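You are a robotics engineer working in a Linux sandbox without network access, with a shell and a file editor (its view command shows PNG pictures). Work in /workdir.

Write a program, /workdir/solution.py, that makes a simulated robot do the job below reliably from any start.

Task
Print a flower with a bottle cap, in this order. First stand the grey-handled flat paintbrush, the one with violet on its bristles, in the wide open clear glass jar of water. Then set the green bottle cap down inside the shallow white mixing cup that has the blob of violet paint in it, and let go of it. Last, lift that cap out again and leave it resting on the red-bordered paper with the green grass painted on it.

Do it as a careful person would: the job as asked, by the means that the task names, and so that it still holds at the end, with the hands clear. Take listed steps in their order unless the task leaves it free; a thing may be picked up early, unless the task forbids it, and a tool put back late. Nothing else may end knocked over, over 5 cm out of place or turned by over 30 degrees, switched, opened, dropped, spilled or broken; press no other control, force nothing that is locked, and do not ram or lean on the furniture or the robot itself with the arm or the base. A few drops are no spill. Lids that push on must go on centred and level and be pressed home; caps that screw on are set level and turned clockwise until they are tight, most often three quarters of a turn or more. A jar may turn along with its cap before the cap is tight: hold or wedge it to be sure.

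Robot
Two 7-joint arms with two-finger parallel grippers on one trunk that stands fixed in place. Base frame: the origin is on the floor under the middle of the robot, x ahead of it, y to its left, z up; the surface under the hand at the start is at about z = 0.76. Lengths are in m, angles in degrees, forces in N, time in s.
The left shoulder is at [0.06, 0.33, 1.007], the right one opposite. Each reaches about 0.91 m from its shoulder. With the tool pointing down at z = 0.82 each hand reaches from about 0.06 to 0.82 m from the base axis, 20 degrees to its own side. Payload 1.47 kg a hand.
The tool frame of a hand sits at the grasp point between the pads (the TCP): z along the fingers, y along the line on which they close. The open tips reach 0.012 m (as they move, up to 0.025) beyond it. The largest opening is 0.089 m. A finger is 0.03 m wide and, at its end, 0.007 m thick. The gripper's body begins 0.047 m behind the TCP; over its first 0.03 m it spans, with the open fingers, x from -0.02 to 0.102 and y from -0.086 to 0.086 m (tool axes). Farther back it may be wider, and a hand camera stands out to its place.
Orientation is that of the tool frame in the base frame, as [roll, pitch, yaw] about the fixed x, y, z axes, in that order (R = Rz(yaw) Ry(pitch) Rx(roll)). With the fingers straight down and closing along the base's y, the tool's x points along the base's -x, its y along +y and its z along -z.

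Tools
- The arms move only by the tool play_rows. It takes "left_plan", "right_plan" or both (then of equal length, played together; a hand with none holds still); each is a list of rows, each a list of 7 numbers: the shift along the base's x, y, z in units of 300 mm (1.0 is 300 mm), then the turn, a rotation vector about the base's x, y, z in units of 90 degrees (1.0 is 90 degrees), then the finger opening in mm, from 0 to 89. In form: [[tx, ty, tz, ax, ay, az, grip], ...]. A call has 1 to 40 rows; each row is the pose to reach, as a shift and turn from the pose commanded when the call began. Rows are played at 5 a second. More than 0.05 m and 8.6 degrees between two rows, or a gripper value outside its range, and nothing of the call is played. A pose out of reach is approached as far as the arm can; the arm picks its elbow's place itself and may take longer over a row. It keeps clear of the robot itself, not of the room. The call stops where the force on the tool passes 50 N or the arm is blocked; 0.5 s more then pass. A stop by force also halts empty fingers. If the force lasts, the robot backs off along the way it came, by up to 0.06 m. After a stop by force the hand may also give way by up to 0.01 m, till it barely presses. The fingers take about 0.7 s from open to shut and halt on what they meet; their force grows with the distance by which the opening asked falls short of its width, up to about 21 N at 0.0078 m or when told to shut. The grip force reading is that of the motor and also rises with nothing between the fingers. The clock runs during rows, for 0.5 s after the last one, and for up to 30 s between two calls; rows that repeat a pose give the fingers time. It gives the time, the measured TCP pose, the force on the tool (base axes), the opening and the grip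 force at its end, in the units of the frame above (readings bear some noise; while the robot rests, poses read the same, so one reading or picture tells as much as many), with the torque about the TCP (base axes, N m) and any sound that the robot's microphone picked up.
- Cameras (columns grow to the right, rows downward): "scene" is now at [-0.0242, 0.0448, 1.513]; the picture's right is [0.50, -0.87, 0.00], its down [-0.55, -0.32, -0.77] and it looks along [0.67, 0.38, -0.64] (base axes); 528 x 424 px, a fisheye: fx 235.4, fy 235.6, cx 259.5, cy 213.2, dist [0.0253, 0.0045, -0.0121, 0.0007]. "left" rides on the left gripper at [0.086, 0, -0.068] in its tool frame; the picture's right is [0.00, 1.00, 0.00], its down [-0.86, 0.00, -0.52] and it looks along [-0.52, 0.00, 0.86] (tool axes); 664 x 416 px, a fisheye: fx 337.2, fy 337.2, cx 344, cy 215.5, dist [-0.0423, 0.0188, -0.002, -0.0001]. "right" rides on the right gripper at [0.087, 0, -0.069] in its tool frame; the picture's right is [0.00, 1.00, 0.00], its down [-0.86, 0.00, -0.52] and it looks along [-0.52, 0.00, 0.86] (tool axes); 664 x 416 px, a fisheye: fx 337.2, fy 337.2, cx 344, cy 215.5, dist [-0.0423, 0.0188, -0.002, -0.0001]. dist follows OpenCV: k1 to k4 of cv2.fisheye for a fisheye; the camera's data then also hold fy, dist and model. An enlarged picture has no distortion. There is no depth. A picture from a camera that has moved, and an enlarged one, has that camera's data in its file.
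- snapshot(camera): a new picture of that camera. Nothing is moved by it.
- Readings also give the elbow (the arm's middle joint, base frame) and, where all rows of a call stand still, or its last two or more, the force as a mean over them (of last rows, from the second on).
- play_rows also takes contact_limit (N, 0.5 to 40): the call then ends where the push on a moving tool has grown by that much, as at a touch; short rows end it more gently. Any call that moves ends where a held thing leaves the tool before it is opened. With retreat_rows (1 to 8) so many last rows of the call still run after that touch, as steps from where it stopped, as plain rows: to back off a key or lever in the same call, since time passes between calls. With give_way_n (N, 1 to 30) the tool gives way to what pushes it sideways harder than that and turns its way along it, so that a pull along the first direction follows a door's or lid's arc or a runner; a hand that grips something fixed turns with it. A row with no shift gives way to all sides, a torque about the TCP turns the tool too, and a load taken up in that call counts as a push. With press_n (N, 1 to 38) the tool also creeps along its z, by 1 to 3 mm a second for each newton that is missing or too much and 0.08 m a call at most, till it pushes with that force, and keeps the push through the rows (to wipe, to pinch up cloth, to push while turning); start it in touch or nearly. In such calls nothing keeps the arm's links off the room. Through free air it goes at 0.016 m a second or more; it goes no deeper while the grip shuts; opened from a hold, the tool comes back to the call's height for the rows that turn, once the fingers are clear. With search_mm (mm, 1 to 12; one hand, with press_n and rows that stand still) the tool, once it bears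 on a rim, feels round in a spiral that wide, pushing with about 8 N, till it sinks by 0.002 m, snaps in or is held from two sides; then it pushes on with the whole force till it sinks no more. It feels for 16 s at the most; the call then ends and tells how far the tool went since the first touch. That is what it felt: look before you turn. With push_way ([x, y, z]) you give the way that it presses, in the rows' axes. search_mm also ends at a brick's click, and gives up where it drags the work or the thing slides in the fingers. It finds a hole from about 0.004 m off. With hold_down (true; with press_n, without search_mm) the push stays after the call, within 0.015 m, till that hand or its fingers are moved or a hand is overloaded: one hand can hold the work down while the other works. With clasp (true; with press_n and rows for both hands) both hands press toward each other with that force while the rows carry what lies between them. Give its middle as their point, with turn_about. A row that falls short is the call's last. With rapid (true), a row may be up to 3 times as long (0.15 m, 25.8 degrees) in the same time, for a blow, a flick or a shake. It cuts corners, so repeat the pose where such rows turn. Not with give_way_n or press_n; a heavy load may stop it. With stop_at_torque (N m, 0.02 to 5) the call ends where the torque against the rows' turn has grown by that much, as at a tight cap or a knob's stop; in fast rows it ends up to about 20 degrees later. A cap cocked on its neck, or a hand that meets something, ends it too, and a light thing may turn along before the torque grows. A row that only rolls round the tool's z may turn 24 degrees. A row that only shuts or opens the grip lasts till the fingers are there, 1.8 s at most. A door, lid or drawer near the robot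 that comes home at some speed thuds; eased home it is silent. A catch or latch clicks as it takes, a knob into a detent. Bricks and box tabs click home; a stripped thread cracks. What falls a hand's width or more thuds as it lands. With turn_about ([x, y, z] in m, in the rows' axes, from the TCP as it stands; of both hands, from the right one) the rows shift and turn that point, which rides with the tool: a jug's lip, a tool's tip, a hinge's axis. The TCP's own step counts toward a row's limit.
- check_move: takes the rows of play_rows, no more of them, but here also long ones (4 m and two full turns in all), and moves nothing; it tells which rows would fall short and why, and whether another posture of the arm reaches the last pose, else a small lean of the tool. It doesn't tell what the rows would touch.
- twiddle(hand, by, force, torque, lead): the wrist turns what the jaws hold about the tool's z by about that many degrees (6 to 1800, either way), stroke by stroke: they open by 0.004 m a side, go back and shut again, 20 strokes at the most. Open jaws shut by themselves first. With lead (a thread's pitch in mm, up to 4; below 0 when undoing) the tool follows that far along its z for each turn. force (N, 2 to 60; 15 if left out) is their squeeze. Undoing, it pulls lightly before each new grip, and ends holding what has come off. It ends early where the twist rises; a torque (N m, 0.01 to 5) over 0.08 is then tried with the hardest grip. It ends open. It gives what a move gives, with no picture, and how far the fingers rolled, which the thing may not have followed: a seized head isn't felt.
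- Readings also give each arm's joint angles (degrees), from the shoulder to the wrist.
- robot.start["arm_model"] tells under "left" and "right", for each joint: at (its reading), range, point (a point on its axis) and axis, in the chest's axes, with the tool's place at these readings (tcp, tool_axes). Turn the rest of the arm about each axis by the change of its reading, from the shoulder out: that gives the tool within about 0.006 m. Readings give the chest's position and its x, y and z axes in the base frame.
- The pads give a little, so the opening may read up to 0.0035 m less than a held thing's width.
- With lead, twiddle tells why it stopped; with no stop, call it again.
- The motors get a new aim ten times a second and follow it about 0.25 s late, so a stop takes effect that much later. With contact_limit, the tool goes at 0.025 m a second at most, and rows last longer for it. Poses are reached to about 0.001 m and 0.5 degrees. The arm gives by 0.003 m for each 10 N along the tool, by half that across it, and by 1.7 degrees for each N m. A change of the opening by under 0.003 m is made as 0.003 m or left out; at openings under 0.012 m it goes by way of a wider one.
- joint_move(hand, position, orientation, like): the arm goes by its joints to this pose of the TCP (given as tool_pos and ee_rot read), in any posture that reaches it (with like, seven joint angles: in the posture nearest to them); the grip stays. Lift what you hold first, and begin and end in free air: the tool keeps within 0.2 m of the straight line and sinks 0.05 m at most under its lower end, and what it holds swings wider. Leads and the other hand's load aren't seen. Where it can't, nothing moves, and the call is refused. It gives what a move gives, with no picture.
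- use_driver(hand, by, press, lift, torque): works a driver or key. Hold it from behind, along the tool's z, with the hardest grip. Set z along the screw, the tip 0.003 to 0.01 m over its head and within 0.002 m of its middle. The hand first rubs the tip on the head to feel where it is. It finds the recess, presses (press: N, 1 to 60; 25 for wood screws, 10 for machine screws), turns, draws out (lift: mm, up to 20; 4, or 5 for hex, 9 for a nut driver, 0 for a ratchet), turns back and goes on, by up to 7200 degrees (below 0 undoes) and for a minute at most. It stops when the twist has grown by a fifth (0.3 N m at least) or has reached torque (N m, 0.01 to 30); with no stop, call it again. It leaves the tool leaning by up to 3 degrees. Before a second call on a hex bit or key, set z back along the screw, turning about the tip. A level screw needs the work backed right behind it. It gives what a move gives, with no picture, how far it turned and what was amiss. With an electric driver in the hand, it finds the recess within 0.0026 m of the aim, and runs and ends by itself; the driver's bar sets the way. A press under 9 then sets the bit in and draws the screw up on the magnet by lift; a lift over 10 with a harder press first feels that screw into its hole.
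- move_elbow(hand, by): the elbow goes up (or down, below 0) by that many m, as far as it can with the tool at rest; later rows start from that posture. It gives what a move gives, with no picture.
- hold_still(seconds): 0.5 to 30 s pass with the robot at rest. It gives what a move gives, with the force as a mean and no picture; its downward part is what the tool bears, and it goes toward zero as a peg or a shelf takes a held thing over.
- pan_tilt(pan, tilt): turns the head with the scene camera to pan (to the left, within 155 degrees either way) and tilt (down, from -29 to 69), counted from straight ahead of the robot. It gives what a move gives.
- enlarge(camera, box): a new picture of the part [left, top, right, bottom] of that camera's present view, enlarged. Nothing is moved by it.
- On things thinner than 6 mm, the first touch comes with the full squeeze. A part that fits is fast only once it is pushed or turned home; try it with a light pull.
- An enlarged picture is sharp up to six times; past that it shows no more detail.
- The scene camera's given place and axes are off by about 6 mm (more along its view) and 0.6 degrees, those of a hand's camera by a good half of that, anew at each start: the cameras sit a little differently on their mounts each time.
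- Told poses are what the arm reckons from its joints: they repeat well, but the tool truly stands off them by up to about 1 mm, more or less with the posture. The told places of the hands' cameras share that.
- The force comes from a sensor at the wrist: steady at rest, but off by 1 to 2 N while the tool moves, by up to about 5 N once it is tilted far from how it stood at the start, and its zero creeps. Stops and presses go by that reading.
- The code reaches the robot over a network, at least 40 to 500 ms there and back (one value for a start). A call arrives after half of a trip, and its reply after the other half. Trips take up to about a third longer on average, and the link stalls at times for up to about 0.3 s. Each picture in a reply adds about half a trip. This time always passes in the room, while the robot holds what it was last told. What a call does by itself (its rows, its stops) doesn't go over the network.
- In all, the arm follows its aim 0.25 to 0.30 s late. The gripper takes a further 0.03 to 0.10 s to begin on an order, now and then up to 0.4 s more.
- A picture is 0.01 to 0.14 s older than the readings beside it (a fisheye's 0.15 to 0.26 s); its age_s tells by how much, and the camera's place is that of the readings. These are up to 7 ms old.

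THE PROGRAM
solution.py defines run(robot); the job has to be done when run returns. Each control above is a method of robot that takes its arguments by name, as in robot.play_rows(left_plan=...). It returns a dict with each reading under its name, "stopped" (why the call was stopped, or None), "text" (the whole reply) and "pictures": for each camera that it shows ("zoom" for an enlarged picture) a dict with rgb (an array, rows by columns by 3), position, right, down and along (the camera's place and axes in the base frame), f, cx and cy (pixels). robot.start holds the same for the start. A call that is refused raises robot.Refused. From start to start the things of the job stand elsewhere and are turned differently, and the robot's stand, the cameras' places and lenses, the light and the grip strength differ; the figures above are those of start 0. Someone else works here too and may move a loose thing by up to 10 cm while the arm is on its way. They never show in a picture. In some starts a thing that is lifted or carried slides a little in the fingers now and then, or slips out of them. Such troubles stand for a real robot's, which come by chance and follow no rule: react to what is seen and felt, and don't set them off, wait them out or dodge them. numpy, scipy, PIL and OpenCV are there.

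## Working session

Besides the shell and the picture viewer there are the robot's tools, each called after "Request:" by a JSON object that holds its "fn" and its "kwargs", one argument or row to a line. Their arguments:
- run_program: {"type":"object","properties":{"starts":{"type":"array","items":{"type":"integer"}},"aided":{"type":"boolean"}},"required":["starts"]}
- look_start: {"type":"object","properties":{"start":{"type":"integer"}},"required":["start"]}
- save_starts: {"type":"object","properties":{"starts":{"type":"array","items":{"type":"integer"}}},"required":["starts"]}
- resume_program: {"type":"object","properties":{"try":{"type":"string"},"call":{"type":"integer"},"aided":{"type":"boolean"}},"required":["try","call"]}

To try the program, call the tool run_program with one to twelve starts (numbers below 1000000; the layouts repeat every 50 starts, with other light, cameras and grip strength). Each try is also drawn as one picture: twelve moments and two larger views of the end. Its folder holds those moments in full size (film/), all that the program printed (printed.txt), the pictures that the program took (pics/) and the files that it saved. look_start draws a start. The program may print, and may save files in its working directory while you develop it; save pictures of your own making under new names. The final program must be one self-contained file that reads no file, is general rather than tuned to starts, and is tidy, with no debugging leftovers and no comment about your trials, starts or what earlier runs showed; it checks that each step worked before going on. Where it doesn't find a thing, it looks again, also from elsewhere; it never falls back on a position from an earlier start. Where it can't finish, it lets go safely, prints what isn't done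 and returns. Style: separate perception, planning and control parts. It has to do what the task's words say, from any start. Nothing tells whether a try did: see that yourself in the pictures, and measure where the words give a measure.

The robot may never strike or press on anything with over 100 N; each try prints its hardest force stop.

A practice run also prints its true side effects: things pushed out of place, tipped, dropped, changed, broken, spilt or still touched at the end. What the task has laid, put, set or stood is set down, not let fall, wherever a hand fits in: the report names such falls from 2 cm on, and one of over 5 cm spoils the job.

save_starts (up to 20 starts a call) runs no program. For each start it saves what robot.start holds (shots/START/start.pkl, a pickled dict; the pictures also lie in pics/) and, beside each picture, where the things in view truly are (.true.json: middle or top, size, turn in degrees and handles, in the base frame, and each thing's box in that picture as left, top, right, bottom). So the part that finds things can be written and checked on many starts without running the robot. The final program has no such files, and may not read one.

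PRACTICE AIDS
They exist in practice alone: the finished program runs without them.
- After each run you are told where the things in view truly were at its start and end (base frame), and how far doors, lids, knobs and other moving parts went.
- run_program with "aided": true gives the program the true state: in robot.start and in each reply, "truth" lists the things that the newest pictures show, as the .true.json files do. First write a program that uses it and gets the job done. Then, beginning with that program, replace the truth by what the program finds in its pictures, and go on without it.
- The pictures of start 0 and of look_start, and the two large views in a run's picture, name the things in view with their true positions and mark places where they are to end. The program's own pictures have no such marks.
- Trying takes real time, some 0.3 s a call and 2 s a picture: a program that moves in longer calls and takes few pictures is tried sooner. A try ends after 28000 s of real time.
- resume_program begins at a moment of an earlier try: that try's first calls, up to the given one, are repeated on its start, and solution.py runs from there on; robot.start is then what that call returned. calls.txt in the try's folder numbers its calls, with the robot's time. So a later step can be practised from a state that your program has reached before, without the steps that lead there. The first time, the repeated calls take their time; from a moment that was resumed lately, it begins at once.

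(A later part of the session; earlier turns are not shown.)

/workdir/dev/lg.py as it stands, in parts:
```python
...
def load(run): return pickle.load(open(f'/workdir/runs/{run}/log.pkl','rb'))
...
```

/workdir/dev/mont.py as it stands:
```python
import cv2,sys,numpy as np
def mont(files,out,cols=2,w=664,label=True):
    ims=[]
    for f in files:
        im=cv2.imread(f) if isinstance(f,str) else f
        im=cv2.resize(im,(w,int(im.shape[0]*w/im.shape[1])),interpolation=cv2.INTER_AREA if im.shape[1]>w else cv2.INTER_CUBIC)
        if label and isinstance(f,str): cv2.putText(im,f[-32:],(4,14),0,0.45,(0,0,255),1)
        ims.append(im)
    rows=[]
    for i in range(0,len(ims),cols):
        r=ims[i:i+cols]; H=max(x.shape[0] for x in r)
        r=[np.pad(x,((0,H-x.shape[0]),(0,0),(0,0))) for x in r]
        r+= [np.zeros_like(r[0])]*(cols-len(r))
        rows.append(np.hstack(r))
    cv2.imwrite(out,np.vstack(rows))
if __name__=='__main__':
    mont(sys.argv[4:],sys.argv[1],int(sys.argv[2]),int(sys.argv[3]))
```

View /workdir/view/a.png

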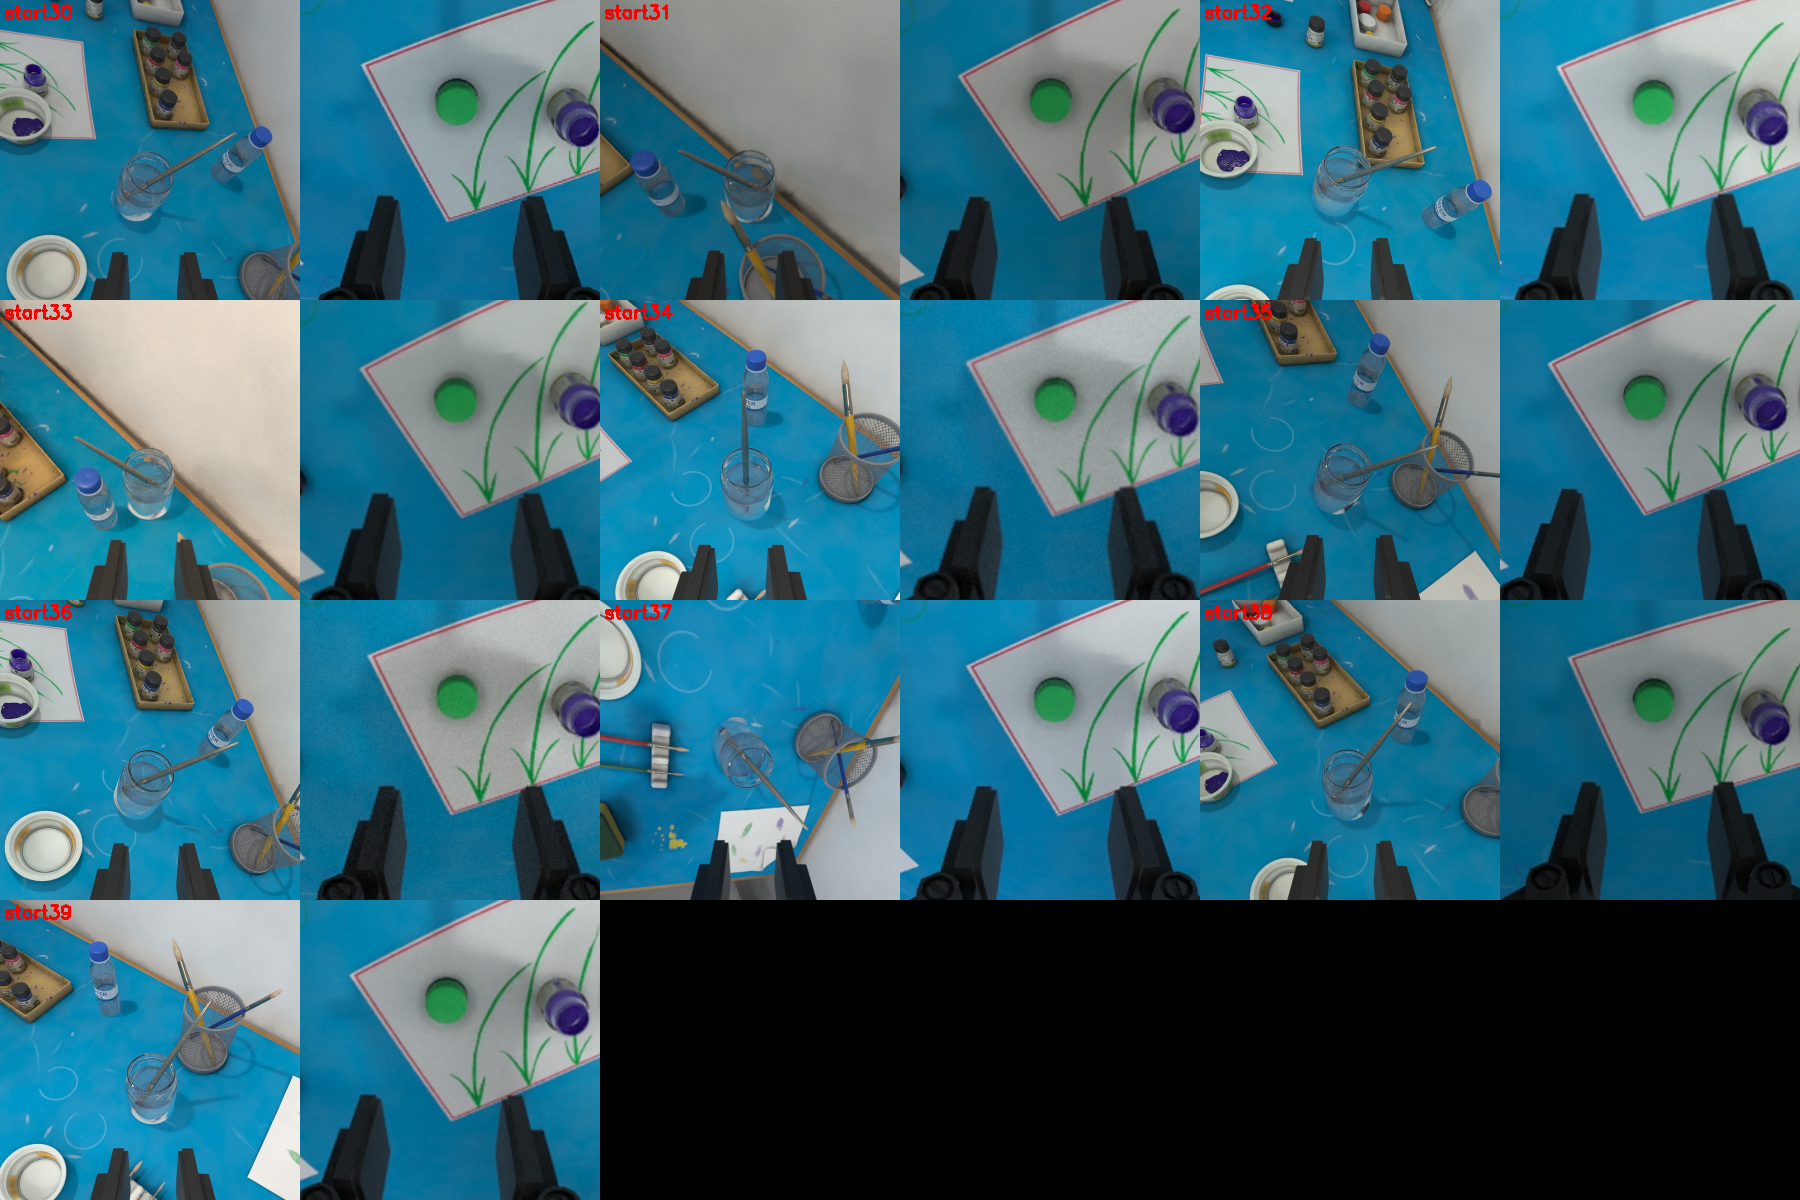

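View /workdir/runs/021_start31/film.png

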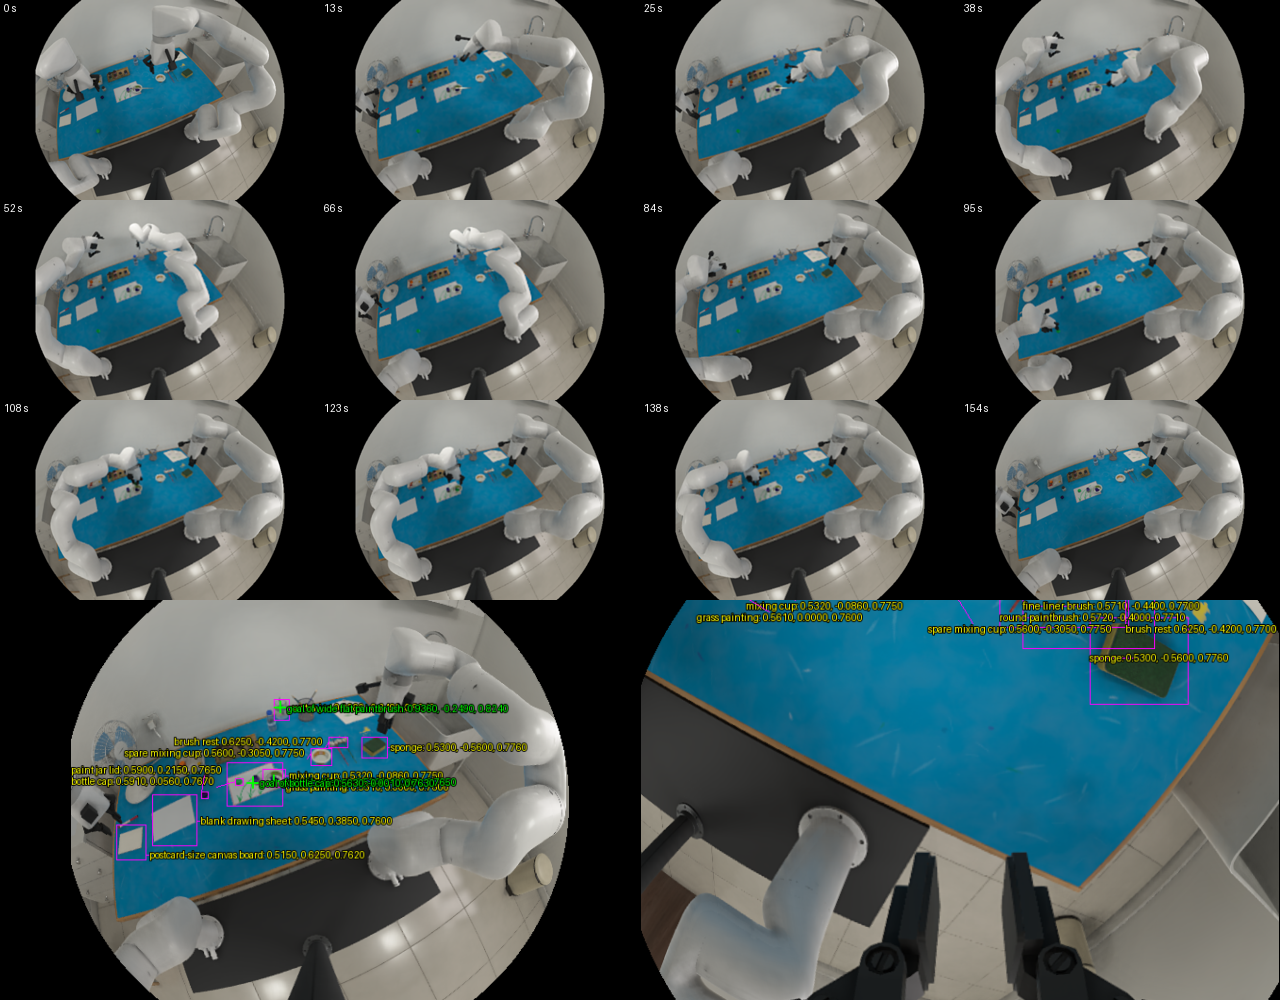

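Request:
{"fn": "run_program", "kwargs": {
  "starts": [512340,77041,903142,268843,641944,135595,820046,399747,58248,716399]
}}

```text
start 512340: the program ran to its end; ended at 145 s after 87 calls; force stops 0; side effects: none; picture: runs/022_start512340/film.png
truly, at the start (base frame, m): wide flat paintbrush middle [0.513, -0.071, 0.794], turned 66.0 degrees; water jar middle [0.698, -0.127, 0.804], turned -82.0 degrees; bottle cap middle [0.327, 0.26, 0.766], turned -118.0 degrees; mixing cup middle [0.533, -0.037, 0.775], turned -90.0 degrees; grass painting middle [0.561, 0.049, 0.76], its own corners [[0.487, 0.153, 0.76], [0.49, -0.058, 0.76], [0.638, -0.055, 0.76], [0.637, 0.155, 0.76]], 100% lying open; spare mixing cup middle [0.56, -0.255, 0.775], turned -50.0 degrees; paint jar lid middle [0.59, 0.265, 0.765], turned -70.0 degrees; paint jar lid middle [0.665, 0.235, 0.794], turned -80.0 degrees; violet paint jar middle [0.555, 0.033, 0.779], turned -98.0 degrees; round paintbrush middle [0.572, -0.35, 0.771], turned 0.0 degrees; white paint jar middle [0.665, 0.235, 0.779], turned -80.0 degrees; fine liner brush middle [0.57, -0.39, 0.77], turned 0.0 degrees; blank drawing sheet middle [0.545, 0.435, 0.76], its own corners [[0.464, 0.534, 0.76], [0.479, 0.325, 0.76], [0.626, 0.335, 0.76], [0.612, 0.545, 0.76]], 100% lying open; brush rest middle [0.625, -0.37, 0.77], turned -90.0 degrees; paint jar lid middle [0.763, 0.155, 0.796], turned -82.0 degrees
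truly, at the end (base frame, m): wide flat paintbrush middle [0.681, -0.118, 0.844], turned -28.0 degrees; water jar middle [0.698, -0.127, 0.804], turned -82.0 degrees; bottle cap middle [0.59, 0.107, 0.767], turned 154.0 degrees; mixing cup middle [0.533, -0.036, 0.775], turned -90.0 degrees; grass painting middle [0.561, 0.051, 0.76], its own corners [[0.487, 0.154, 0.76], [0.491, -0.057, 0.76], [0.639, -0.053, 0.76], [0.637, 0.157, 0.76]], 100% lying open; sponge middle [0.53, -0.51, 0.776]; blank drawing sheet middle [0.545, 0.435, 0.76], its own corners [[0.464, 0.534, 0.76], [0.479, 0.325, 0.76], [0.626, 0.335, 0.76], [0.612, 0.545, 0.76]], 100% lying open; fine liner brush middle [0.57, -0.39, 0.77], turned 0.0 degrees; round paintbrush middle [0.572, -0.35, 0.771], turned 0.0 degrees; spare mixing cup middle [0.56, -0.255, 0.775], turned -50.0 degrees; brush rest middle [0.625, -0.37, 0.77], turned -90.0 degrees; paint jar lid middle [0.59, 0.265, 0.765], turned -70.0 degrees; postcard-size canvas board middle [0.515, 0.675, 0.762], turned -95.0 degrees
Done: stand the brush in the water jar
Done: set the cap down in the mixing cup
Done: leave the cap on the grass paper

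start 77041: the program ran to its end; ended at 124 s after 85 calls; force stops 0; side effects: none; picture: runs/022_start77041/film.png
truly, at the start (base frame, m): wide flat paintbrush middle [0.513, -0.071, 0.794], turned 66.0 degrees; water jar middle [0.745, -0.147, 0.804], turned -59.0 degrees; bottle cap middle [0.424, 0.243, 0.766], turned -129.0 degrees; mixing cup middle [0.533, -0.037, 0.775], turned -90.0 degrees; grass painting middle [0.561, 0.049, 0.76], its own corners [[0.487, 0.153, 0.76], [0.49, -0.058, 0.76], [0.638, -0.055, 0.76], [0.637, 0.155, 0.76]], 100% lying open; spare mixing cup middle [0.56, -0.255, 0.775], turned -50.0 degrees; round paintbrush middle [0.572, -0.35, 0.771], turned 0.0 degrees; fine liner brush middle [0.57, -0.39, 0.77], turned 0.0 degrees; brush rest middle [0.625, -0.37, 0.77], turned -90.0 degrees; violet paint jar middle [0.555, 0.033, 0.779], turned -98.0 degrees; paint jar lid middle [0.59, 0.265, 0.765], turned -70.0 degrees; paint jar lid middle [0.665, 0.235, 0.794], turned -80.0 degrees
truly, at the end (base frame, m): wide flat paintbrush middle [0.761, -0.158, 0.845], turned 144.0 degrees; water jar middle [0.745, -0.147, 0.804], turned -59.0 degrees; bottle cap middle [0.59, 0.106, 0.767], turned -137.0 degrees; mixing cup middle [0.532, -0.039, 0.775], turned -90.0 degrees; grass painting middle [0.561, 0.049, 0.76], its own corners [[0.487, 0.153, 0.76], [0.49, -0.058, 0.76], [0.638, -0.055, 0.76], [0.637, 0.155, 0.76]], 100% lying open; sponge middle [0.53, -0.51, 0.776]; blank drawing sheet middle [0.545, 0.435, 0.76], its own corners [[0.464, 0.534, 0.76], [0.479, 0.325, 0.76], [0.626, 0.335, 0.76], [0.612, 0.545, 0.76]], 100% lying open; fine liner brush middle [0.57, -0.39, 0.77], turned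 0.0 degrees; round paintbrush middle [0.572, -0.35, 0.771], turned 0.0 degrees; spare mixing cup middle [0.56, -0.255, 0.775], turned -50.0 degrees; brush rest middle [0.625, -0.37, 0.77], turned -90.0 degrees; paint jar lid middle [0.59, 0.265, 0.765], turned -70.0 degrees; postcard-size canvas board middle [0.515, 0.675, 0.762], turned -95.0 degrees
Done: stand the brush in the water jar
Done: set the cap down in the mixing cup
Done: leave the cap on the grass paper

start 903142: the program ran to its end; ended at 126 s after 82 calls; force stops 0; side effects: none; picture: runs/022_start903142/film.png
truly, at the start (base frame, m): wide flat paintbrush middle [0.563, -0.121, 0.794], turned 66.0 degrees; water jar middle [0.752, -0.157, 0.804], turned 112.0 degrees; bottle cap middle [0.762, 0.252, 0.766], turned -69.0 degrees; mixing cup middle [0.583, -0.087, 0.775], turned -90.0 degrees; grass painting middle [0.611, -0.001, 0.76], its own corners [[0.537, 0.103, 0.76], [0.54, -0.108, 0.76], [0.688, -0.105, 0.76], [0.687, 0.105, 0.76]], 100% lying open; spare mixing cup middle [0.61, -0.305, 0.775], turned -50.0 degrees; paint jar lid middle [0.64, 0.215, 0.765], turned -70.0 degrees; violet paint jar middle [0.605, -0.017, 0.779], turned -98.0 degrees; paint jar lid middle [0.715, 0.185, 0.794], turned -80.0 degrees; blank drawing sheet middle [0.595, 0.385, 0.76], its own corners [[0.514, 0.484, 0.76], [0.529, 0.275, 0.76], [0.676, 0.285, 0.76], [0.662, 0.495, 0.76]], 100% lying open; white paint jar middle [0.715, 0.185, 0.779], turned -80.0 degrees; round paintbrush middle [0.622, -0.4, 0.771], turned 0.0 degrees; fine liner brush middle [0.62, -0.44, 0.77], turned 0.0 degrees
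truly, at the end (base frame, m): wide flat paintbrush middle [0.77, -0.164, 0.845], turned 156.0 degrees; water jar middle [0.752, -0.157, 0.804], turned 112.0 degrees; bottle cap middle [0.64, 0.051, 0.767], turned -97.0 degrees; mixing cup middle [0.581, -0.087, 0.775], turned -89.0 degrees; grass painting middle [0.611, -0.001, 0.76], its own corners [[0.537, 0.103, 0.76], [0.54, -0.108, 0.76], [0.688, -0.105, 0.76], [0.687, 0.105, 0.76]], 100% lying open; blank drawing sheet middle [0.595, 0.385, 0.76], its own corners [[0.514, 0.484, 0.76], [0.529, 0.275, 0.76], [0.676, 0.285, 0.76], [0.662, 0.495, 0.76]], 100% lying open; sponge middle [0.58, -0.56, 0.776]; fine liner brush middle [0.62, -0.44, 0.77], turned 0.0 degrees; round paintbrush middle [0.622, -0.4, 0.771], turned 0.0 degrees; spare mixing cup middle [0.61, -0.305, 0.775], turned -50.0 degrees; postcard-size canvas board middle [0.565, 0.625, 0.762], turned -95.0 degrees; pen drawer middle [0.454, 0.38, 0.656], slid to 0.0 (shut 0.0, open 0.32); spare paint drawer middle [0.453, -0.38, 0.656], slid to 0.0 (shut 0.0, open 0.32); brush rest middle [0.675, -0.42, 0.77], turned -90.0 degrees
truly, parts that move: pen drawer slides from 0 (shut) to 320 (open) mm: 0 at the start, 0 to 0 on the way, 0 at the end; spare paint drawer slides from 0 (shut) to 320 (open) mm: 0 at the start, 0 to 0 on the way, 0 at the end
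Done: stand the brush in the water jar
Done: set the cap down in the mixing cup
Done: leave the cap on the grass paper

start 268843: the program ran to its end; ended at 140 s after 89 calls; force stops 0; side effects: none; picture: runs/022_start268843/film.png
truly, at the start (base frame, m): wide flat paintbrush middle [0.513, -0.071, 0.794], turned 66.0 degrees; water jar middle [0.767, -0.192, 0.804], turned -72.0 degrees; bottle cap middle [0.387, 0.396, 0.766], turned 90.0 degrees; mixing cup middle [0.533, -0.037, 0.775], turned -90.0 degrees; grass painting middle [0.561, 0.049, 0.76], its own corners [[0.487, 0.153, 0.76], [0.49, -0.058, 0.76], [0.638, -0.055, 0.76], [0.637, 0.155, 0.76]], 100% lying open; violet paint jar middle [0.555, 0.033, 0.779], turned -98.0 degrees; paint jar lid middle [0.59, 0.265, 0.765], turned -70.0 degrees; paint jar lid middle [0.665, 0.235, 0.794], turned -80.0 degrees; spare mixing cup middle [0.56, -0.255, 0.775], turned -50.0 degrees
truly, at the end (base frame, m): wide flat paintbrush middle [0.786, -0.197, 0.845], turned -179.0 degrees; water jar middle [0.767, -0.192, 0.804], turned -72.0 degrees; bottle cap middle [0.589, 0.105, 0.767], turned 26.0 degrees; mixing cup middle [0.532, -0.04, 0.775], turned -90.0 degrees; grass painting middle [0.561, 0.05, 0.76], its own corners [[0.488, 0.153, 0.76], [0.491, -0.058, 0.76], [0.638, -0.054, 0.76], [0.637, 0.155, 0.76]], 100% lying open; sponge middle [0.53, -0.51, 0.776]; blank drawing sheet middle [0.545, 0.435, 0.76], its own corners [[0.464, 0.534, 0.76], [0.479, 0.325, 0.76], [0.626, 0.335, 0.76], [0.612, 0.545, 0.76]], 100% lying open; fine liner brush middle [0.57, -0.39, 0.77], turned 0.0 degrees; round paintbrush middle [0.572, -0.35, 0.771], turned 0.0 degrees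; spare mixing cup middle [0.56, -0.255, 0.775], turned -50.0 degrees; brush rest middle [0.625, -0.37, 0.77], turned -90.0 degrees; paint jar lid middle [0.59, 0.265, 0.765], turned -70.0 degrees; postcard-size canvas board middle [0.515, 0.675, 0.762], turned -95.0 degrees
Done: stand the brush in the water jar
Done: set the cap down in the mixing cup
Done: leave the cap on the grass paper

start 641944: the program ran to its end; ended at 278 s after 190 calls; force stops 0; side effects: none; picture: runs/022_start641944/film.png
truly, at the start (base frame, m): wide flat paintbrush middle [0.613, -0.071, 0.794], turned 66.0 degrees; water jar middle [0.839, -0.091, 0.804], turned 62.0 degrees; bottle cap middle [0.445, 0.137, 0.766], turned -46.0 degrees; mixing cup middle [0.633, -0.037, 0.775], turned -90.0 degrees; grass painting middle [0.661, 0.049, 0.76], its own corners [[0.587, 0.153, 0.76], [0.59, -0.058, 0.76], [0.738, -0.055, 0.76], [0.737, 0.155, 0.76]], 100% lying open; violet paint jar middle [0.655, 0.033, 0.779], turned -98.0 degrees; paint jar lid middle [0.69, 0.265, 0.765], turned -70.0 degrees
truly, at the end (base frame, m): wide flat paintbrush middle [0.82, -0.086, 0.845], turned -22.0 degrees; water jar middle [0.839, -0.091, 0.804], turned 62.0 degrees; bottle cap middle [0.691, 0.106, 0.767], turned -28.0 degrees; mixing cup middle [0.632, -0.037, 0.775], turned -90.0 degrees; grass painting middle [0.661, 0.05, 0.76], its own corners [[0.588, 0.153, 0.76], [0.591, -0.057, 0.76], [0.738, -0.054, 0.76], [0.737, 0.156, 0.76]], 100% lying open; sponge middle [0.63, -0.51, 0.776]; blank drawing sheet middle [0.645, 0.435, 0.76], its own corners [[0.564, 0.534, 0.76], [0.579, 0.325, 0.76], [0.726, 0.335, 0.76], [0.712, 0.545, 0.76]], 100%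 lying open; fine liner brush middle [0.67, -0.39, 0.77], turned 0.0 degrees; round paintbrush middle [0.672, -0.35, 0.771], turned 0.0 degrees; pen drawer middle [0.504, 0.43, 0.656], slid to 0.0 (shut 0.0, open 0.32)
truly, parts that move: pen drawer slides from 0 (shut) to 320 (open) mm: 0 at the start, 0 to 0 on the way, 0 at the end; spare paint drawer slides from 0 (shut) to 320 (open) mm: 0 at the start, 0 to 0 on the way, 0 at the end
Setback: the brush is not seen in the jar.
Setback: the brush is nowhere to be seen.
Setback: the brush is nowhere to be seen.
Done: stand the brush in the water jar
Done: set the cap down in the mixing cup
Done: leave the cap on the grass paper

start 135595: the program ran to its end; ended at 141 s after 84 calls; force stops 0; side effects: none; picture: runs/022_start135595/film.png
truly, at the start (base frame, m): wide flat paintbrush middle [0.613, -0.071, 0.794], turned 66.0 degrees; water jar middle [0.869, -0.109, 0.804], turned -38.0 degrees; bottle cap middle [0.471, 0.16, 0.766], turned -27.0 degrees; mixing cup middle [0.633, -0.037, 0.775], turned -90.0 degrees; grass painting middle [0.661, 0.05, 0.76], its own corners [[0.587, 0.153, 0.76], [0.59, -0.058, 0.76], [0.738, -0.054, 0.76], [0.737, 0.155, 0.76]], 100% lying open
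truly, at the end (base frame, m): wide flat paintbrush middle [0.85, -0.108, 0.845], turned -4.0 degrees; water jar middle [0.869, -0.109, 0.804], turned -38.0 degrees; bottle cap middle [0.688, 0.102, 0.767], turned -62.0 degrees; mixing cup middle [0.631, -0.041, 0.775], turned -90.0 degrees; grass painting middle [0.661, 0.05, 0.76], its own corners [[0.587, 0.153, 0.76], [0.591, -0.058, 0.76], [0.738, -0.054, 0.76], [0.737, 0.155, 0.76]], 100% lying open; sponge middle [0.63, -0.51, 0.776]; blank drawing sheet middle [0.645, 0.435, 0.76], its own corners [[0.564, 0.535, 0.76], [0.579, 0.325, 0.76], [0.726, 0.335, 0.76], [0.711, 0.545, 0.76]], 100% lying open; fine liner brush middle [0.671, -0.39, 0.77], turned 0.0 degrees; pen drawer middle [0.504, 0.43, 0.656], slid to 0.0 (shut 0.0, open 0.32); round paintbrush middle [0.672, -0.35, 0.771], turned 0.0 degrees
truly, parts that move: pen drawer slides from 0 (shut) to 320 (open) mm: 0 at the start, 0 to 0 on the way, 0 at the end; spare paint drawer slides from 0 (shut) to 320 (open) mm: 0 at the start, 0 to 0 on the way, 0 at the end
Done: stand the brush in the water jar
Done: set the cap down in the mixing cup
Done: leave the cap on the grass paper

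start 820046: the program ran to its end; ended at 126 s after 81 calls; force stops 0; side effects: none; picture: runs/022_start820046/film.png
truly, at the start (base frame, m): wide flat paintbrush middle [0.613, -0.121, 0.794], turned 66.0 degrees; water jar middle [0.86, -0.171, 0.804], turned -7.0 degrees; bottle cap middle [0.471, 0.025, 0.766], turned -63.0 degrees; mixing cup middle [0.633, -0.087, 0.775], turned -90.0 degrees; grass painting middle [0.661, -0.001, 0.76], its own corners [[0.587, 0.103, 0.76], [0.59, -0.108, 0.76], [0.738, -0.105, 0.76], [0.737, 0.105, 0.76]], 100% lying open; spare mixing cup middle [0.66, -0.305, 0.775], turned -50.0 degrees; violet paint jar middle [0.655, -0.017, 0.779], turned -98.0 degrees; round paintbrush middle [0.672, -0.4, 0.771], turned 0.0 degrees
truly, at the end (base frame, m): wide flat paintbrush middle [0.843, -0.164, 0.845], turned -25.0 degrees; water jar middle [0.86, -0.171, 0.804], turned -7.0 degrees; bottle cap middle [0.688, 0.058, 0.767], turned -49.0 degrees; mixing cup middle [0.633, -0.087, 0.775], turned -90.0 degrees; grass painting middle [0.661, -0.001, 0.76], its own corners [[0.587, 0.103, 0.76], [0.59, -0.108, 0.76], [0.738, -0.105, 0.76], [0.737, 0.105, 0.76]], 100% lying open; sponge middle [0.63, -0.56, 0.776]; blank drawing sheet middle [0.645, 0.385, 0.76], its own corners [[0.564, 0.484, 0.76], [0.579, 0.275, 0.76], [0.726, 0.285, 0.76], [0.712, 0.495, 0.76]], 100% lying open; fine liner brush middle [0.67, -0.44, 0.77], turned 0.0 degrees; round paintbrush middle [0.672, -0.4, 0.771], turned 0.0 degrees; spare mixing cup middle [0.66, -0.305, 0.775], turned -50.0 degrees; spare paint drawer middle [0.503, -0.38, 0.656], slid to 0.0 (shut 0.0, open 0.32); pen drawer middle [0.504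, 0.38, 0.656], slid to 0.0 (shut 0.0, open 0.32)
truly, parts that move: pen drawer slides from 0 (shut) to 320 (open) mm: 0 at the start, 0 to 0 on the way, 0 at the end; spare paint drawer slides from 0 (shut) to 320 (open) mm: 0 at the start, 0 to 0 on the way, 0 at the end
Done: stand the brush in the water jar
Done: set the cap down in the mixing cup
Done: leave the cap on the grass paper

start 399747: the program ran to its end; ended at 151 s after 87 calls; force stops 0; side effects: none; picture: runs/022_start399747/film.png
truly, at the start (base frame, m): wide flat paintbrush middle [0.563, -0.021, 0.794], turned 66.0 degrees; water jar middle [0.78, -0.321, 0.804], turned 80.0 degrees; bottle cap middle [0.712, 0.171, 0.766], turned -22.0 degrees; mixing cup middle [0.583, 0.013, 0.775], turned -90.0 degrees; grass painting middle [0.611, 0.099, 0.76], its own corners [[0.537, 0.203, 0.76], [0.54, -0.008, 0.76], [0.688, -0.005, 0.76], [0.687, 0.205, 0.76]], 100% lying open; violet paint jar middle [0.605, 0.083, 0.779], turned -98.0 degrees; paint jar lid middle [0.64, 0.315, 0.765], turned -70.0 degrees; paint jar lid middle [0.715, 0.285, 0.794], turned -80.0 degrees; white paint jar middle [0.715, 0.285, 0.779], turned -80.0 degrees; spare mixing cup middle [0.61, -0.205, 0.775], turned -50.0 degrees
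truly, at the end (base frame, m): water jar middle [0.78, -0.321, 0.804], turned 80.0 degrees; bottle cap middle [0.639, 0.154, 0.767], turned -35.0 degrees; mixing cup middle [0.582, 0.011, 0.775], turned -90.0 degrees; grass painting middle [0.611, 0.099, 0.76], its own corners [[0.537, 0.203, 0.76], [0.54, -0.008, 0.76], [0.688, -0.005, 0.76], [0.687, 0.205, 0.76]], 100% lying open; sponge middle [0.58, -0.46, 0.776]; blank drawing sheet middle [0.595, 0.485, 0.76], its own corners [[0.514, 0.584, 0.76], [0.529, 0.375, 0.76], [0.676, 0.385, 0.76], [0.662, 0.595, 0.76]], 100% lying open; fine liner brush middle [0.62, -0.34, 0.77], turned 0.0 degrees; round paintbrush middle [0.622, -0.3, 0.771], turned 0.0 degrees; paint jar lid middle [0.64, 0.315, 0.765], turned -70.0 degrees; pen drawer middle [0.454, 0.48, 0.656], slid to 0.0 (shut 0.0, open 0.32)
truly, parts that move: pen drawer slides from 0 (shut) to 320 (open) mm: 0 at the start, 0 to 0 on the way, 0 at the end; spare paint drawer slides from 0 (shut) to 320 (open) mm: 0 at the start, 0 to 0 on the way, 0 at the end
Done: stand the brush in the water jar
Done: set the cap down in the mixing cup
Done: leave the cap on the grass paper

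start 58248: the program ran to its end; ended at 164 s after 87 calls; force stops 0; side effects: none; picture: runs/022_start58248/film.png
truly, at the start (base frame, m): wide flat paintbrush middle [0.513, -0.071, 0.794], turned 66.0 degrees; water jar middle [0.721, -0.337, 0.804], turned -20.0 degrees; bottle cap middle [0.31, 0.175, 0.766], turned -24.0 degrees; mixing cup middle [0.533, -0.037, 0.775], turned -90.0 degrees; grass painting middle [0.561, 0.049, 0.76], its own corners [[0.487, 0.153, 0.76], [0.49, -0.058, 0.76], [0.638, -0.055, 0.76], [0.637, 0.155, 0.76]], 100% lying open; violet paint jar middle [0.555, 0.033, 0.779], turned -98.0 degrees; paint jar lid middle [0.59, 0.265, 0.765], turned -70.0 degrees; paint jar lid middle [0.665, 0.235, 0.794], turned -80.0 degrees; white paint jar middle [0.665, 0.235, 0.779], turned -80.0 degrees; spare mixing cup middle [0.56, -0.255, 0.775], turned -50.0 degrees
truly, at the end (base frame, m): water jar middle [0.721, -0.337, 0.804], turned -20.0 degrees; bottle cap middle [0.586, 0.109, 0.767], turned -5.0 degrees; mixing cup middle [0.533, -0.038, 0.775], turned -90.0 degrees; grass painting middle [0.561, 0.049, 0.76], its own corners [[0.487, 0.152, 0.76], [0.49, -0.058, 0.76], [0.638, -0.055, 0.76], [0.637, 0.155, 0.76]], 100% lying open; sponge middle [0.53, -0.51, 0.776]; blank drawing sheet middle [0.545, 0.435, 0.76], its own corners [[0.464, 0.534, 0.76], [0.479, 0.325, 0.76], [0.626, 0.335, 0.76], [0.612, 0.545, 0.76]], 100% lying open; fine liner brush middle [0.57, -0.39, 0.77], turned 0.0 degrees; round paintbrush middle [0.572, -0.35, 0.771], turned 0.0 degrees; spare mixing cup middle [0.56, -0.255, 0.775], turned -50.0 degrees; brush rest middle [0.625, -0.37, 0.77], turned -90.0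 degrees; paint jar lid middle [0.59, 0.265, 0.765], turned -70.0 degrees; postcard-size canvas board middle [0.515, 0.675, 0.762], turned -95.0 degrees
Done: stand the brush in the water jar
Done: set the cap down in the mixing cup
Done: leave the cap on the grass paper

start 716399: the program ran to its end; ended at 150 s after 87 calls; force stops 0; side effects: none; picture: runs/022_start716399/film.png
truly, at the start (base frame, m): wide flat paintbrush middle [0.513, -0.071, 0.794], turned 66.0 degrees; water jar middle [0.764, -0.218, 0.804], turned -138.0 degrees; bottle cap middle [0.281, 0.265, 0.766], turned -28.0 degrees; mixing cup middle [0.533, -0.037, 0.775], turned -90.0 degrees; grass painting middle [0.561, 0.049, 0.76], its own corners [[0.487, 0.153, 0.76], [0.49, -0.058, 0.76], [0.638, -0.055, 0.76], [0.637, 0.155, 0.76]], 100% lying open; spare mixing cup middle [0.56, -0.255, 0.775], turned -50.0 degrees; paint jar lid middle [0.59, 0.265, 0.765], turned -70.0 degrees; violet paint jar middle [0.555, 0.033, 0.779], turned -98.0 degrees; round paintbrush middle [0.572, -0.35, 0.771], turned 0.0 degrees; paint jar lid middle [0.665, 0.235, 0.794], turned -80.0 degrees; fine liner brush middle [0.57, -0.39, 0.77], turned 0.0 degrees; white paint jar middle [0.665, 0.235, 0.779], turned -80.0 degrees; brush rest middle [0.625, -0.37, 0.77], turned -90.0 degrees; blank drawing sheet middle [0.545, 0.435, 0.76], its own corners [[0.464, 0.534, 0.76], [0.479, 0.325, 0.76], [0.626, 0.335, 0.76], [0.612, 0.545, 0.76]], 100% lying open; sponge middle [0.53, -0.51, 0.776]; paint jar lid middle [0.763, 0.155, 0.796], turned -82.0 degrees
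truly, at the end (base frame, m): wide flat paintbrush middle [0.782, -0.226, 0.845], turned 159.0 degrees; water jar middle [0.764, -0.218, 0.804], turned -138.0 degrees; bottle cap middle [0.589, 0.107, 0.767], turned -44.0 degrees; mixing cup middle [0.532, -0.039, 0.775], turned -90.0 degrees; grass painting middle [0.561, 0.049, 0.76], its own corners [[0.487, 0.153, 0.76], [0.49, -0.058, 0.76], [0.638, -0.055, 0.76], [0.637, 0.155, 0.76]], 100% lying open; sponge middle [0.53, -0.51, 0.776]; blank drawing sheet middle [0.545, 0.435, 0.76], its own corners [[0.464, 0.534, 0.76], [0.479, 0.325, 0.76], [0.626, 0.335, 0.76], [0.612, 0.545, 0.76]], 100% lying open; fine liner brush middle [0.57, -0.39, 0.77], turned 0.0 degrees; round paintbrush middle [0.572, -0.35, 0.771], turned 0.0 degrees; spare mixing cup middle [0.56, -0.255, 0.775], turned -50.0 degrees; brush rest middle [0.625, -0.37, 0.77], turned -90.0 degrees; paint jar lid middle [0.59, 0.265, 0.765], turned -70.0 degrees; postcard-size canvas board middle [0.515, 0.675, 0.762], turned -95.0 degrees
Done: stand the brush in the water jar
Done: set the cap down in the mixing cup
Done: leave the cap on the grass paper
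```

```bash
cd /workdir/dev && cat > midpics.py <<'E'
import sys,glob,cv2,json,numpy as np
from mont import mont
fs=[]
for d in sorted(sum([glob.glob(f'/workdir/runs/{a}*') for a in sys.argv[1:]],[])):
    P=[p for p in sorted(glob.glob(d+'/pics/*left.png')) if '000_' not in p]
    z=[json.load(open(p[:-3]+'json'))['position'][2] for p in P]
    k=max(i for i in range(len(P)) if z[i]<0.89)
    im=cv2.imread(P[k+1])[110:400,200:490].copy(); cv2.putText(im,d.split('_')[-1],(4,18),0,0.6,(0,0,255),2); fs.append(im)
mont(fs,'/workdir/view/b.png',5,290)
E
python3 midpics.py 021 022; python3 endpics.py 022; cat ../runs/022*/printed.txt | sort | uniq -c
```

```text
     10 Done: leave the cap on the grass paper
     10 Done: set the cap down in the mixing cup
     10 Done: stand the brush in the water jar
      1 Setback: the brush is not seen in the jar.
      2 Setback: the brush is nowhere to be seen.
```

View /workdir/view/b.png

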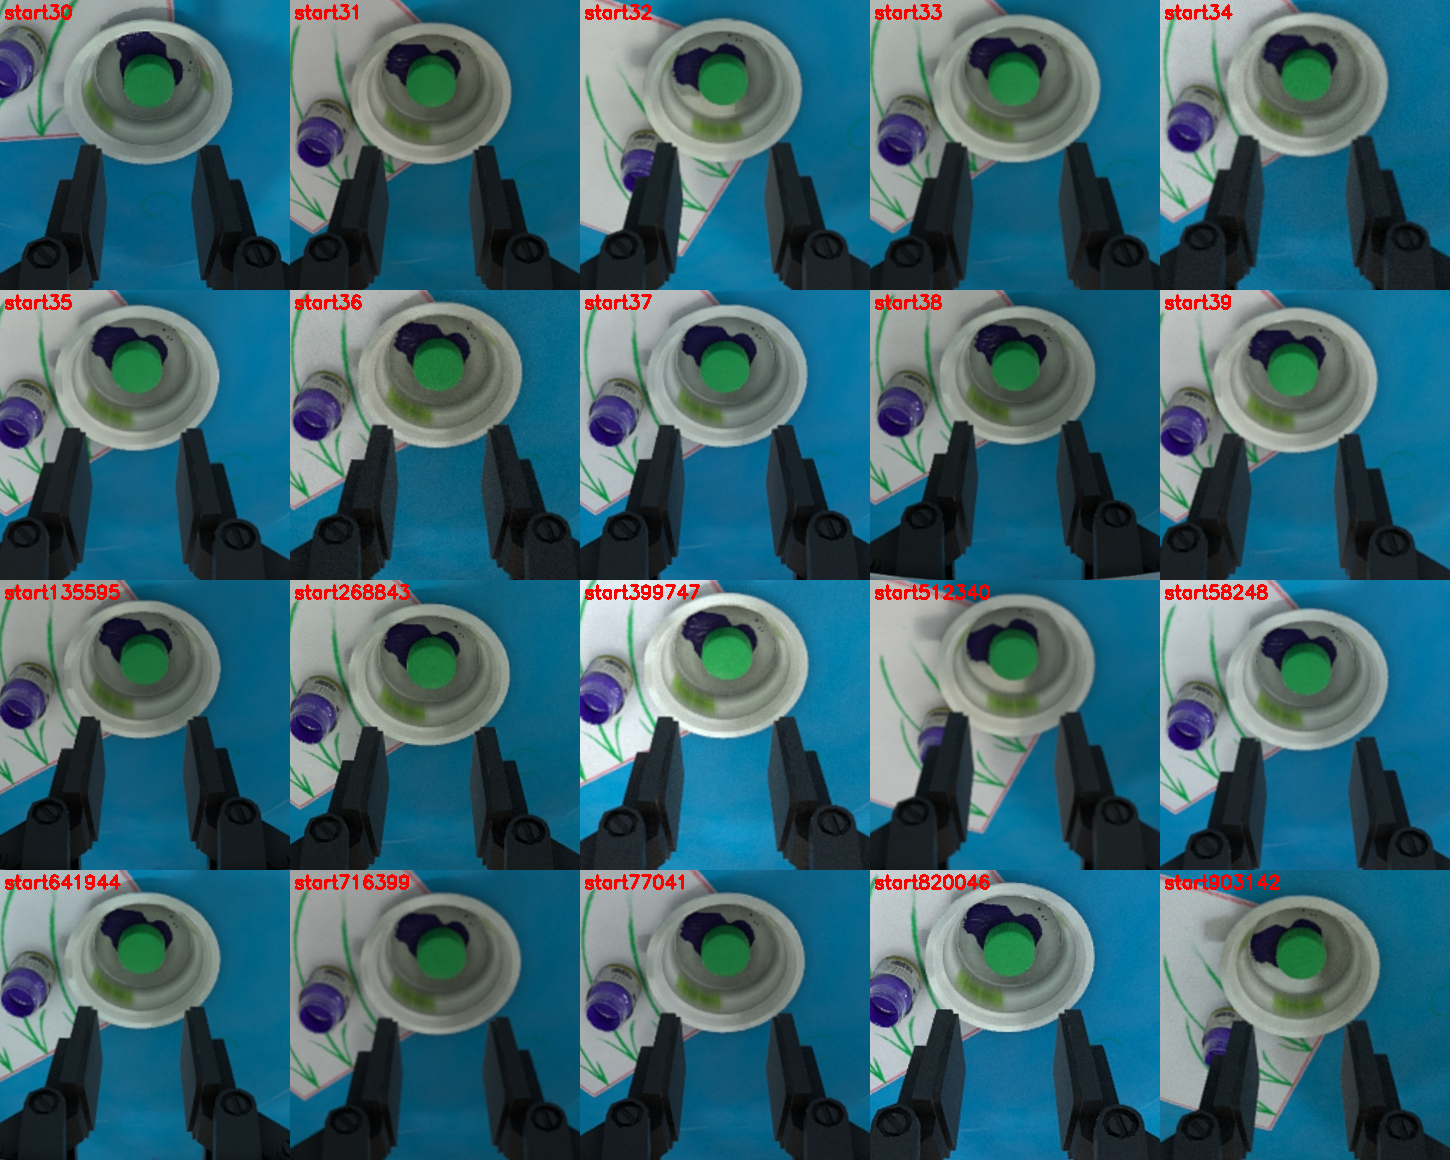

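View /workdir/view/a.png

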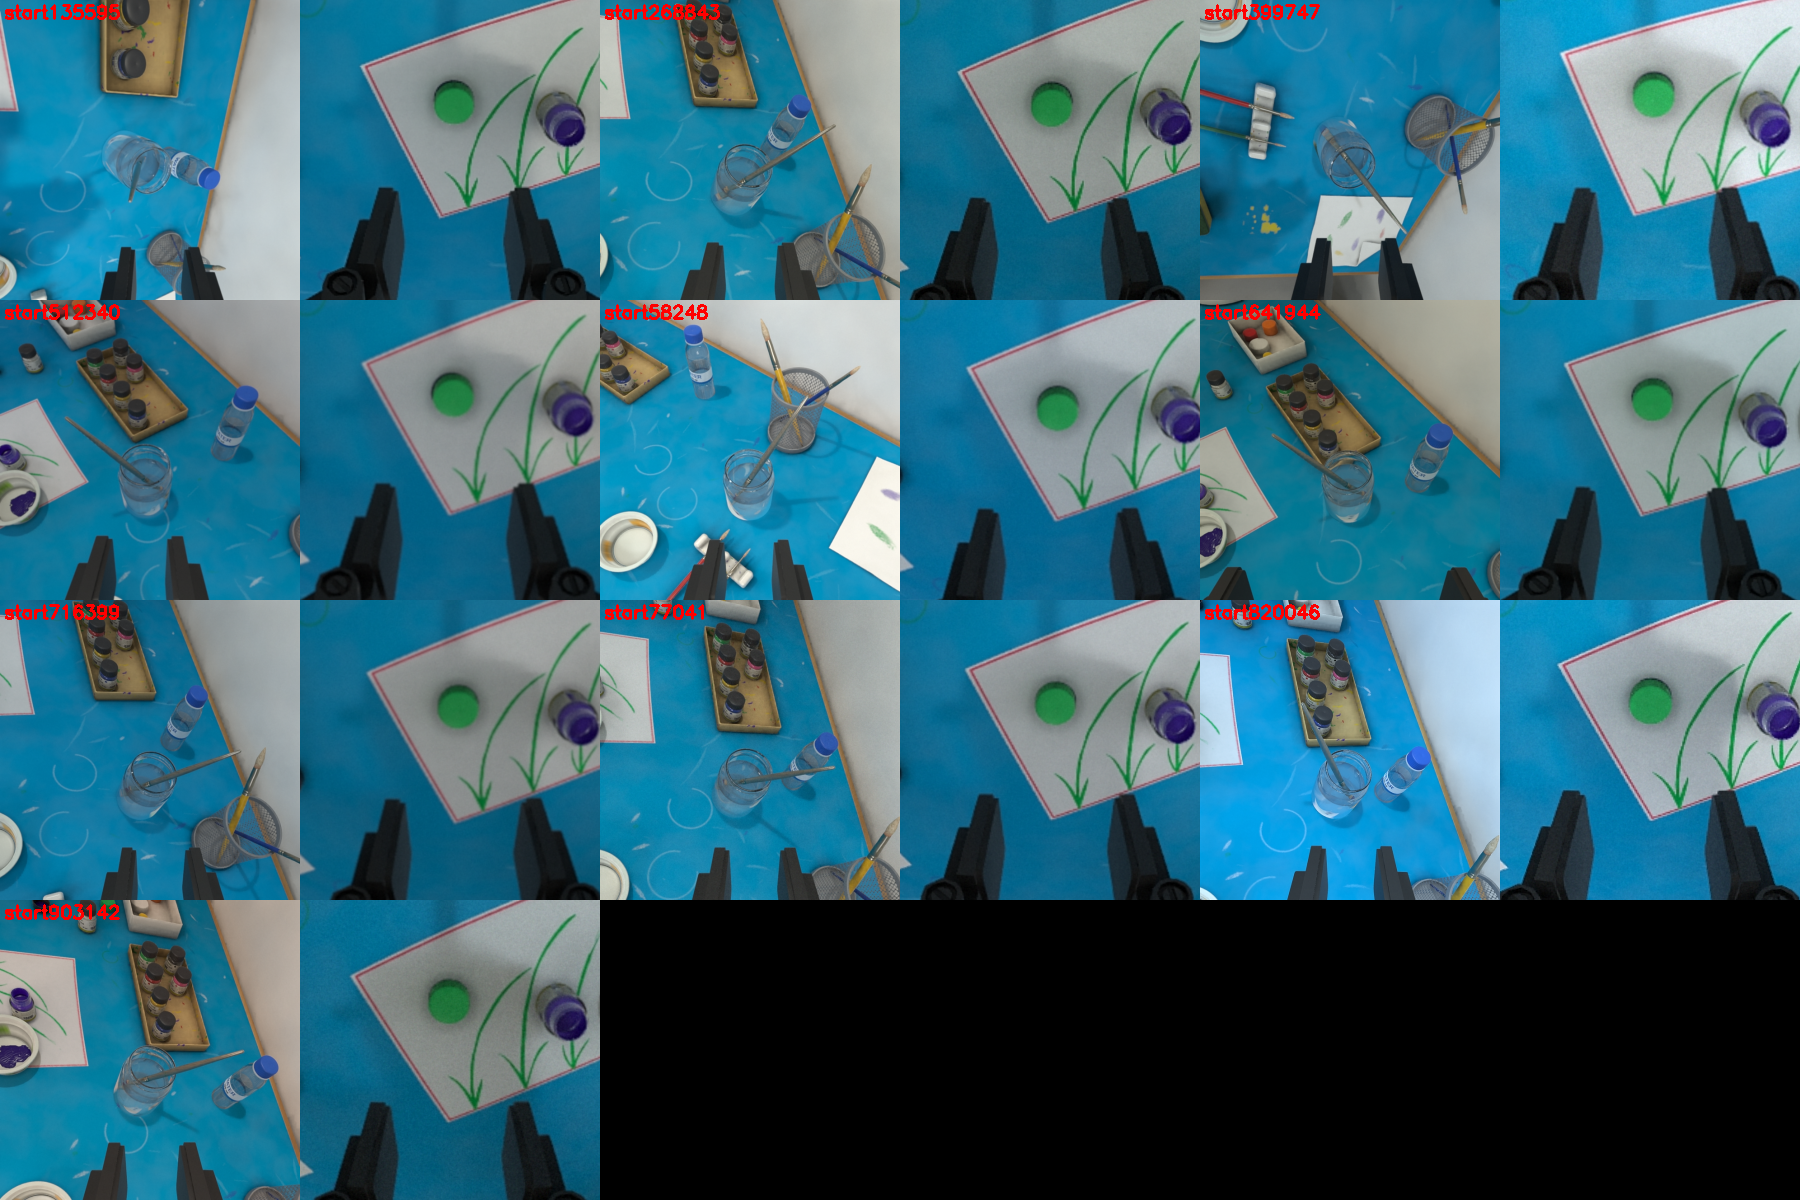

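```bash
cd /workdir/runs/022_start641944 && ls pics | grep png | tr '\n' ' '; echo; cut -c1-110 calls.txt | sed -n 28,60p
```

```text
000_left.png 000_right.png 000_scene.png 003_zoom.png 006_zoom.png 008_zoom.png 010_zoom.png 013_zoom.png 017_right.png 024_zoom.png 029_zoom.png 033_zoom.png 036_zoom.png 042_zoom.png 044_zoom.png 047_zoom.png 050_zoom.png 053_zoom.png 055_zoom.png 057_zoom.png 060_zoom.png 063_zoom.png 065_zoom.png 067_zoom.png 070_zoom.png 072_zoom.png 075_zoom.png 077_zoom.png 080_zoom.png 082_zoom.png 085_zoom.png 087_zoom.png 090_zoom.png 092_zoom.png 094_zoom.png 097_zoom.png 099_zoom.png 101_zoom.png 104_zoom.png 106_zoom.png 108_zoom.png 111_zoom.png 113_zoom.png 115_zoom.png 118_zoom.png 120_zoom.png 122_zoom.png 124_zoom.png 127_zoom.png 129_zoom.png 131_zoom.png 133_zoom.png 136_zoom.png 138_zoom.png 140_zoom.png 143_zoom.png 145_zoom.png 147_zoom.png 149_zoom.png 152_zoom.png 154_zoom.png 157_zoom.png 159_zoom.png 162_zoom.png 164_zoom.png 166_zoom.png 168_zoom.png 171_zoom.png 174_zoom.png 176_left.png 179_left.png 180_left.png 183_left.png 191_left.png 194_left.png 197_left.png 199_left.png 200_left.png 203_left.png 209_left.png 211_left.png 214_left.png 220_left.png 
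28 54.2 s play_rows
29 56.5 s play_rows
30 58.4 s joint_move
31 60.4 s joint_move
32 60.6 s enlarge
33 62.8 s joint_move
34 63.0 s enlarge
35 65.5 s joint_move
36 65.7 s enlarge
37 68.3 s play_rows
38 69.9 s joint_move
39 70.1 s enlarge
40 71.8 s joint_move
41 71.9 s enlarge
42 74.4 s joint_move
43 74.5 s enlarge
44 76.6 s joint_move
45 76.8 s enlarge
46 79.6 s joint_move
47 79.8 s enlarge
48 82.5 s joint_move
49 82.7 s enlarge
50 84.1 s joint_move
51 84.3 s enlarge
52 86.3 s joint_move
53 86.5 s enlarge
54 89.2 s joint_move
55 89.3 s enlarge
56 91.9 s joint_move
57 92.0 s enlarge
58 94.7 s joint_move
59 94.9 s enlarge
60 97.8 s joint_move
```

```bash
cd /workdir/runs/022_start641944 && python3 - <<'E'
import cv2,numpy as np,sys
sys.path.insert(0,'/workdir/dev')
from mont import mont
fs=[]
for n in ['042','044','047','053','055','057','060','108','111','113','115','166','168','171']:
    im=cv2.imread(f'pics/{n}_zoom.png'); im=cv2.resize(im,(380,380),interpolation=cv2.INTER_AREA); cv2.putText(im,n,(4,18),0,0.6,(0,0,255),2); fs.append(im)
mont(fs,'/workdir/view/a.png',5,380)
E
cat /workdir/dev/hj.py
```

```text
from rp import *; import core,sys,inspect,time
exec(inspect.getsource(core.handle_in_jar).replace('return len(scores) > 1 and np.sort(scores, 0)[-2].max() > 0.68','return np.sort(scores, 0)[-2].max()'),core.__dict__)
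for r in runs(*sys.argv[1:]):
    idx=r.find('handle_in_jar'); groups=[]
    if r.d.split('/')[-1][:3]=='013': idx=[idx[0]-1,idx[0]]
    for i in idx:
        if groups and groups[-1][-1]==i-1: groups[-1].append(i)
        else: groups.append([i])
    out=[]
    for g in groups[:3]:
        S=[]
        for i in g:
            p=r.pics[i]; m=re.search(r'find_jar (\[.*\])',' '.join(p['after']).split('handle')[0].split('s >')[0])
            if m: S.append((r.picture(p),np.array(ast.literal_eval(m.group(1)))))
        t=time.process_time()
        out.append((r.pics[g[0]]['n'],[round(float(core.handle_in_jar(S[:k])),2) for k in range(2,len(S)+1)]))
    print(r.start,out)
print(time.process_time()-t)
```

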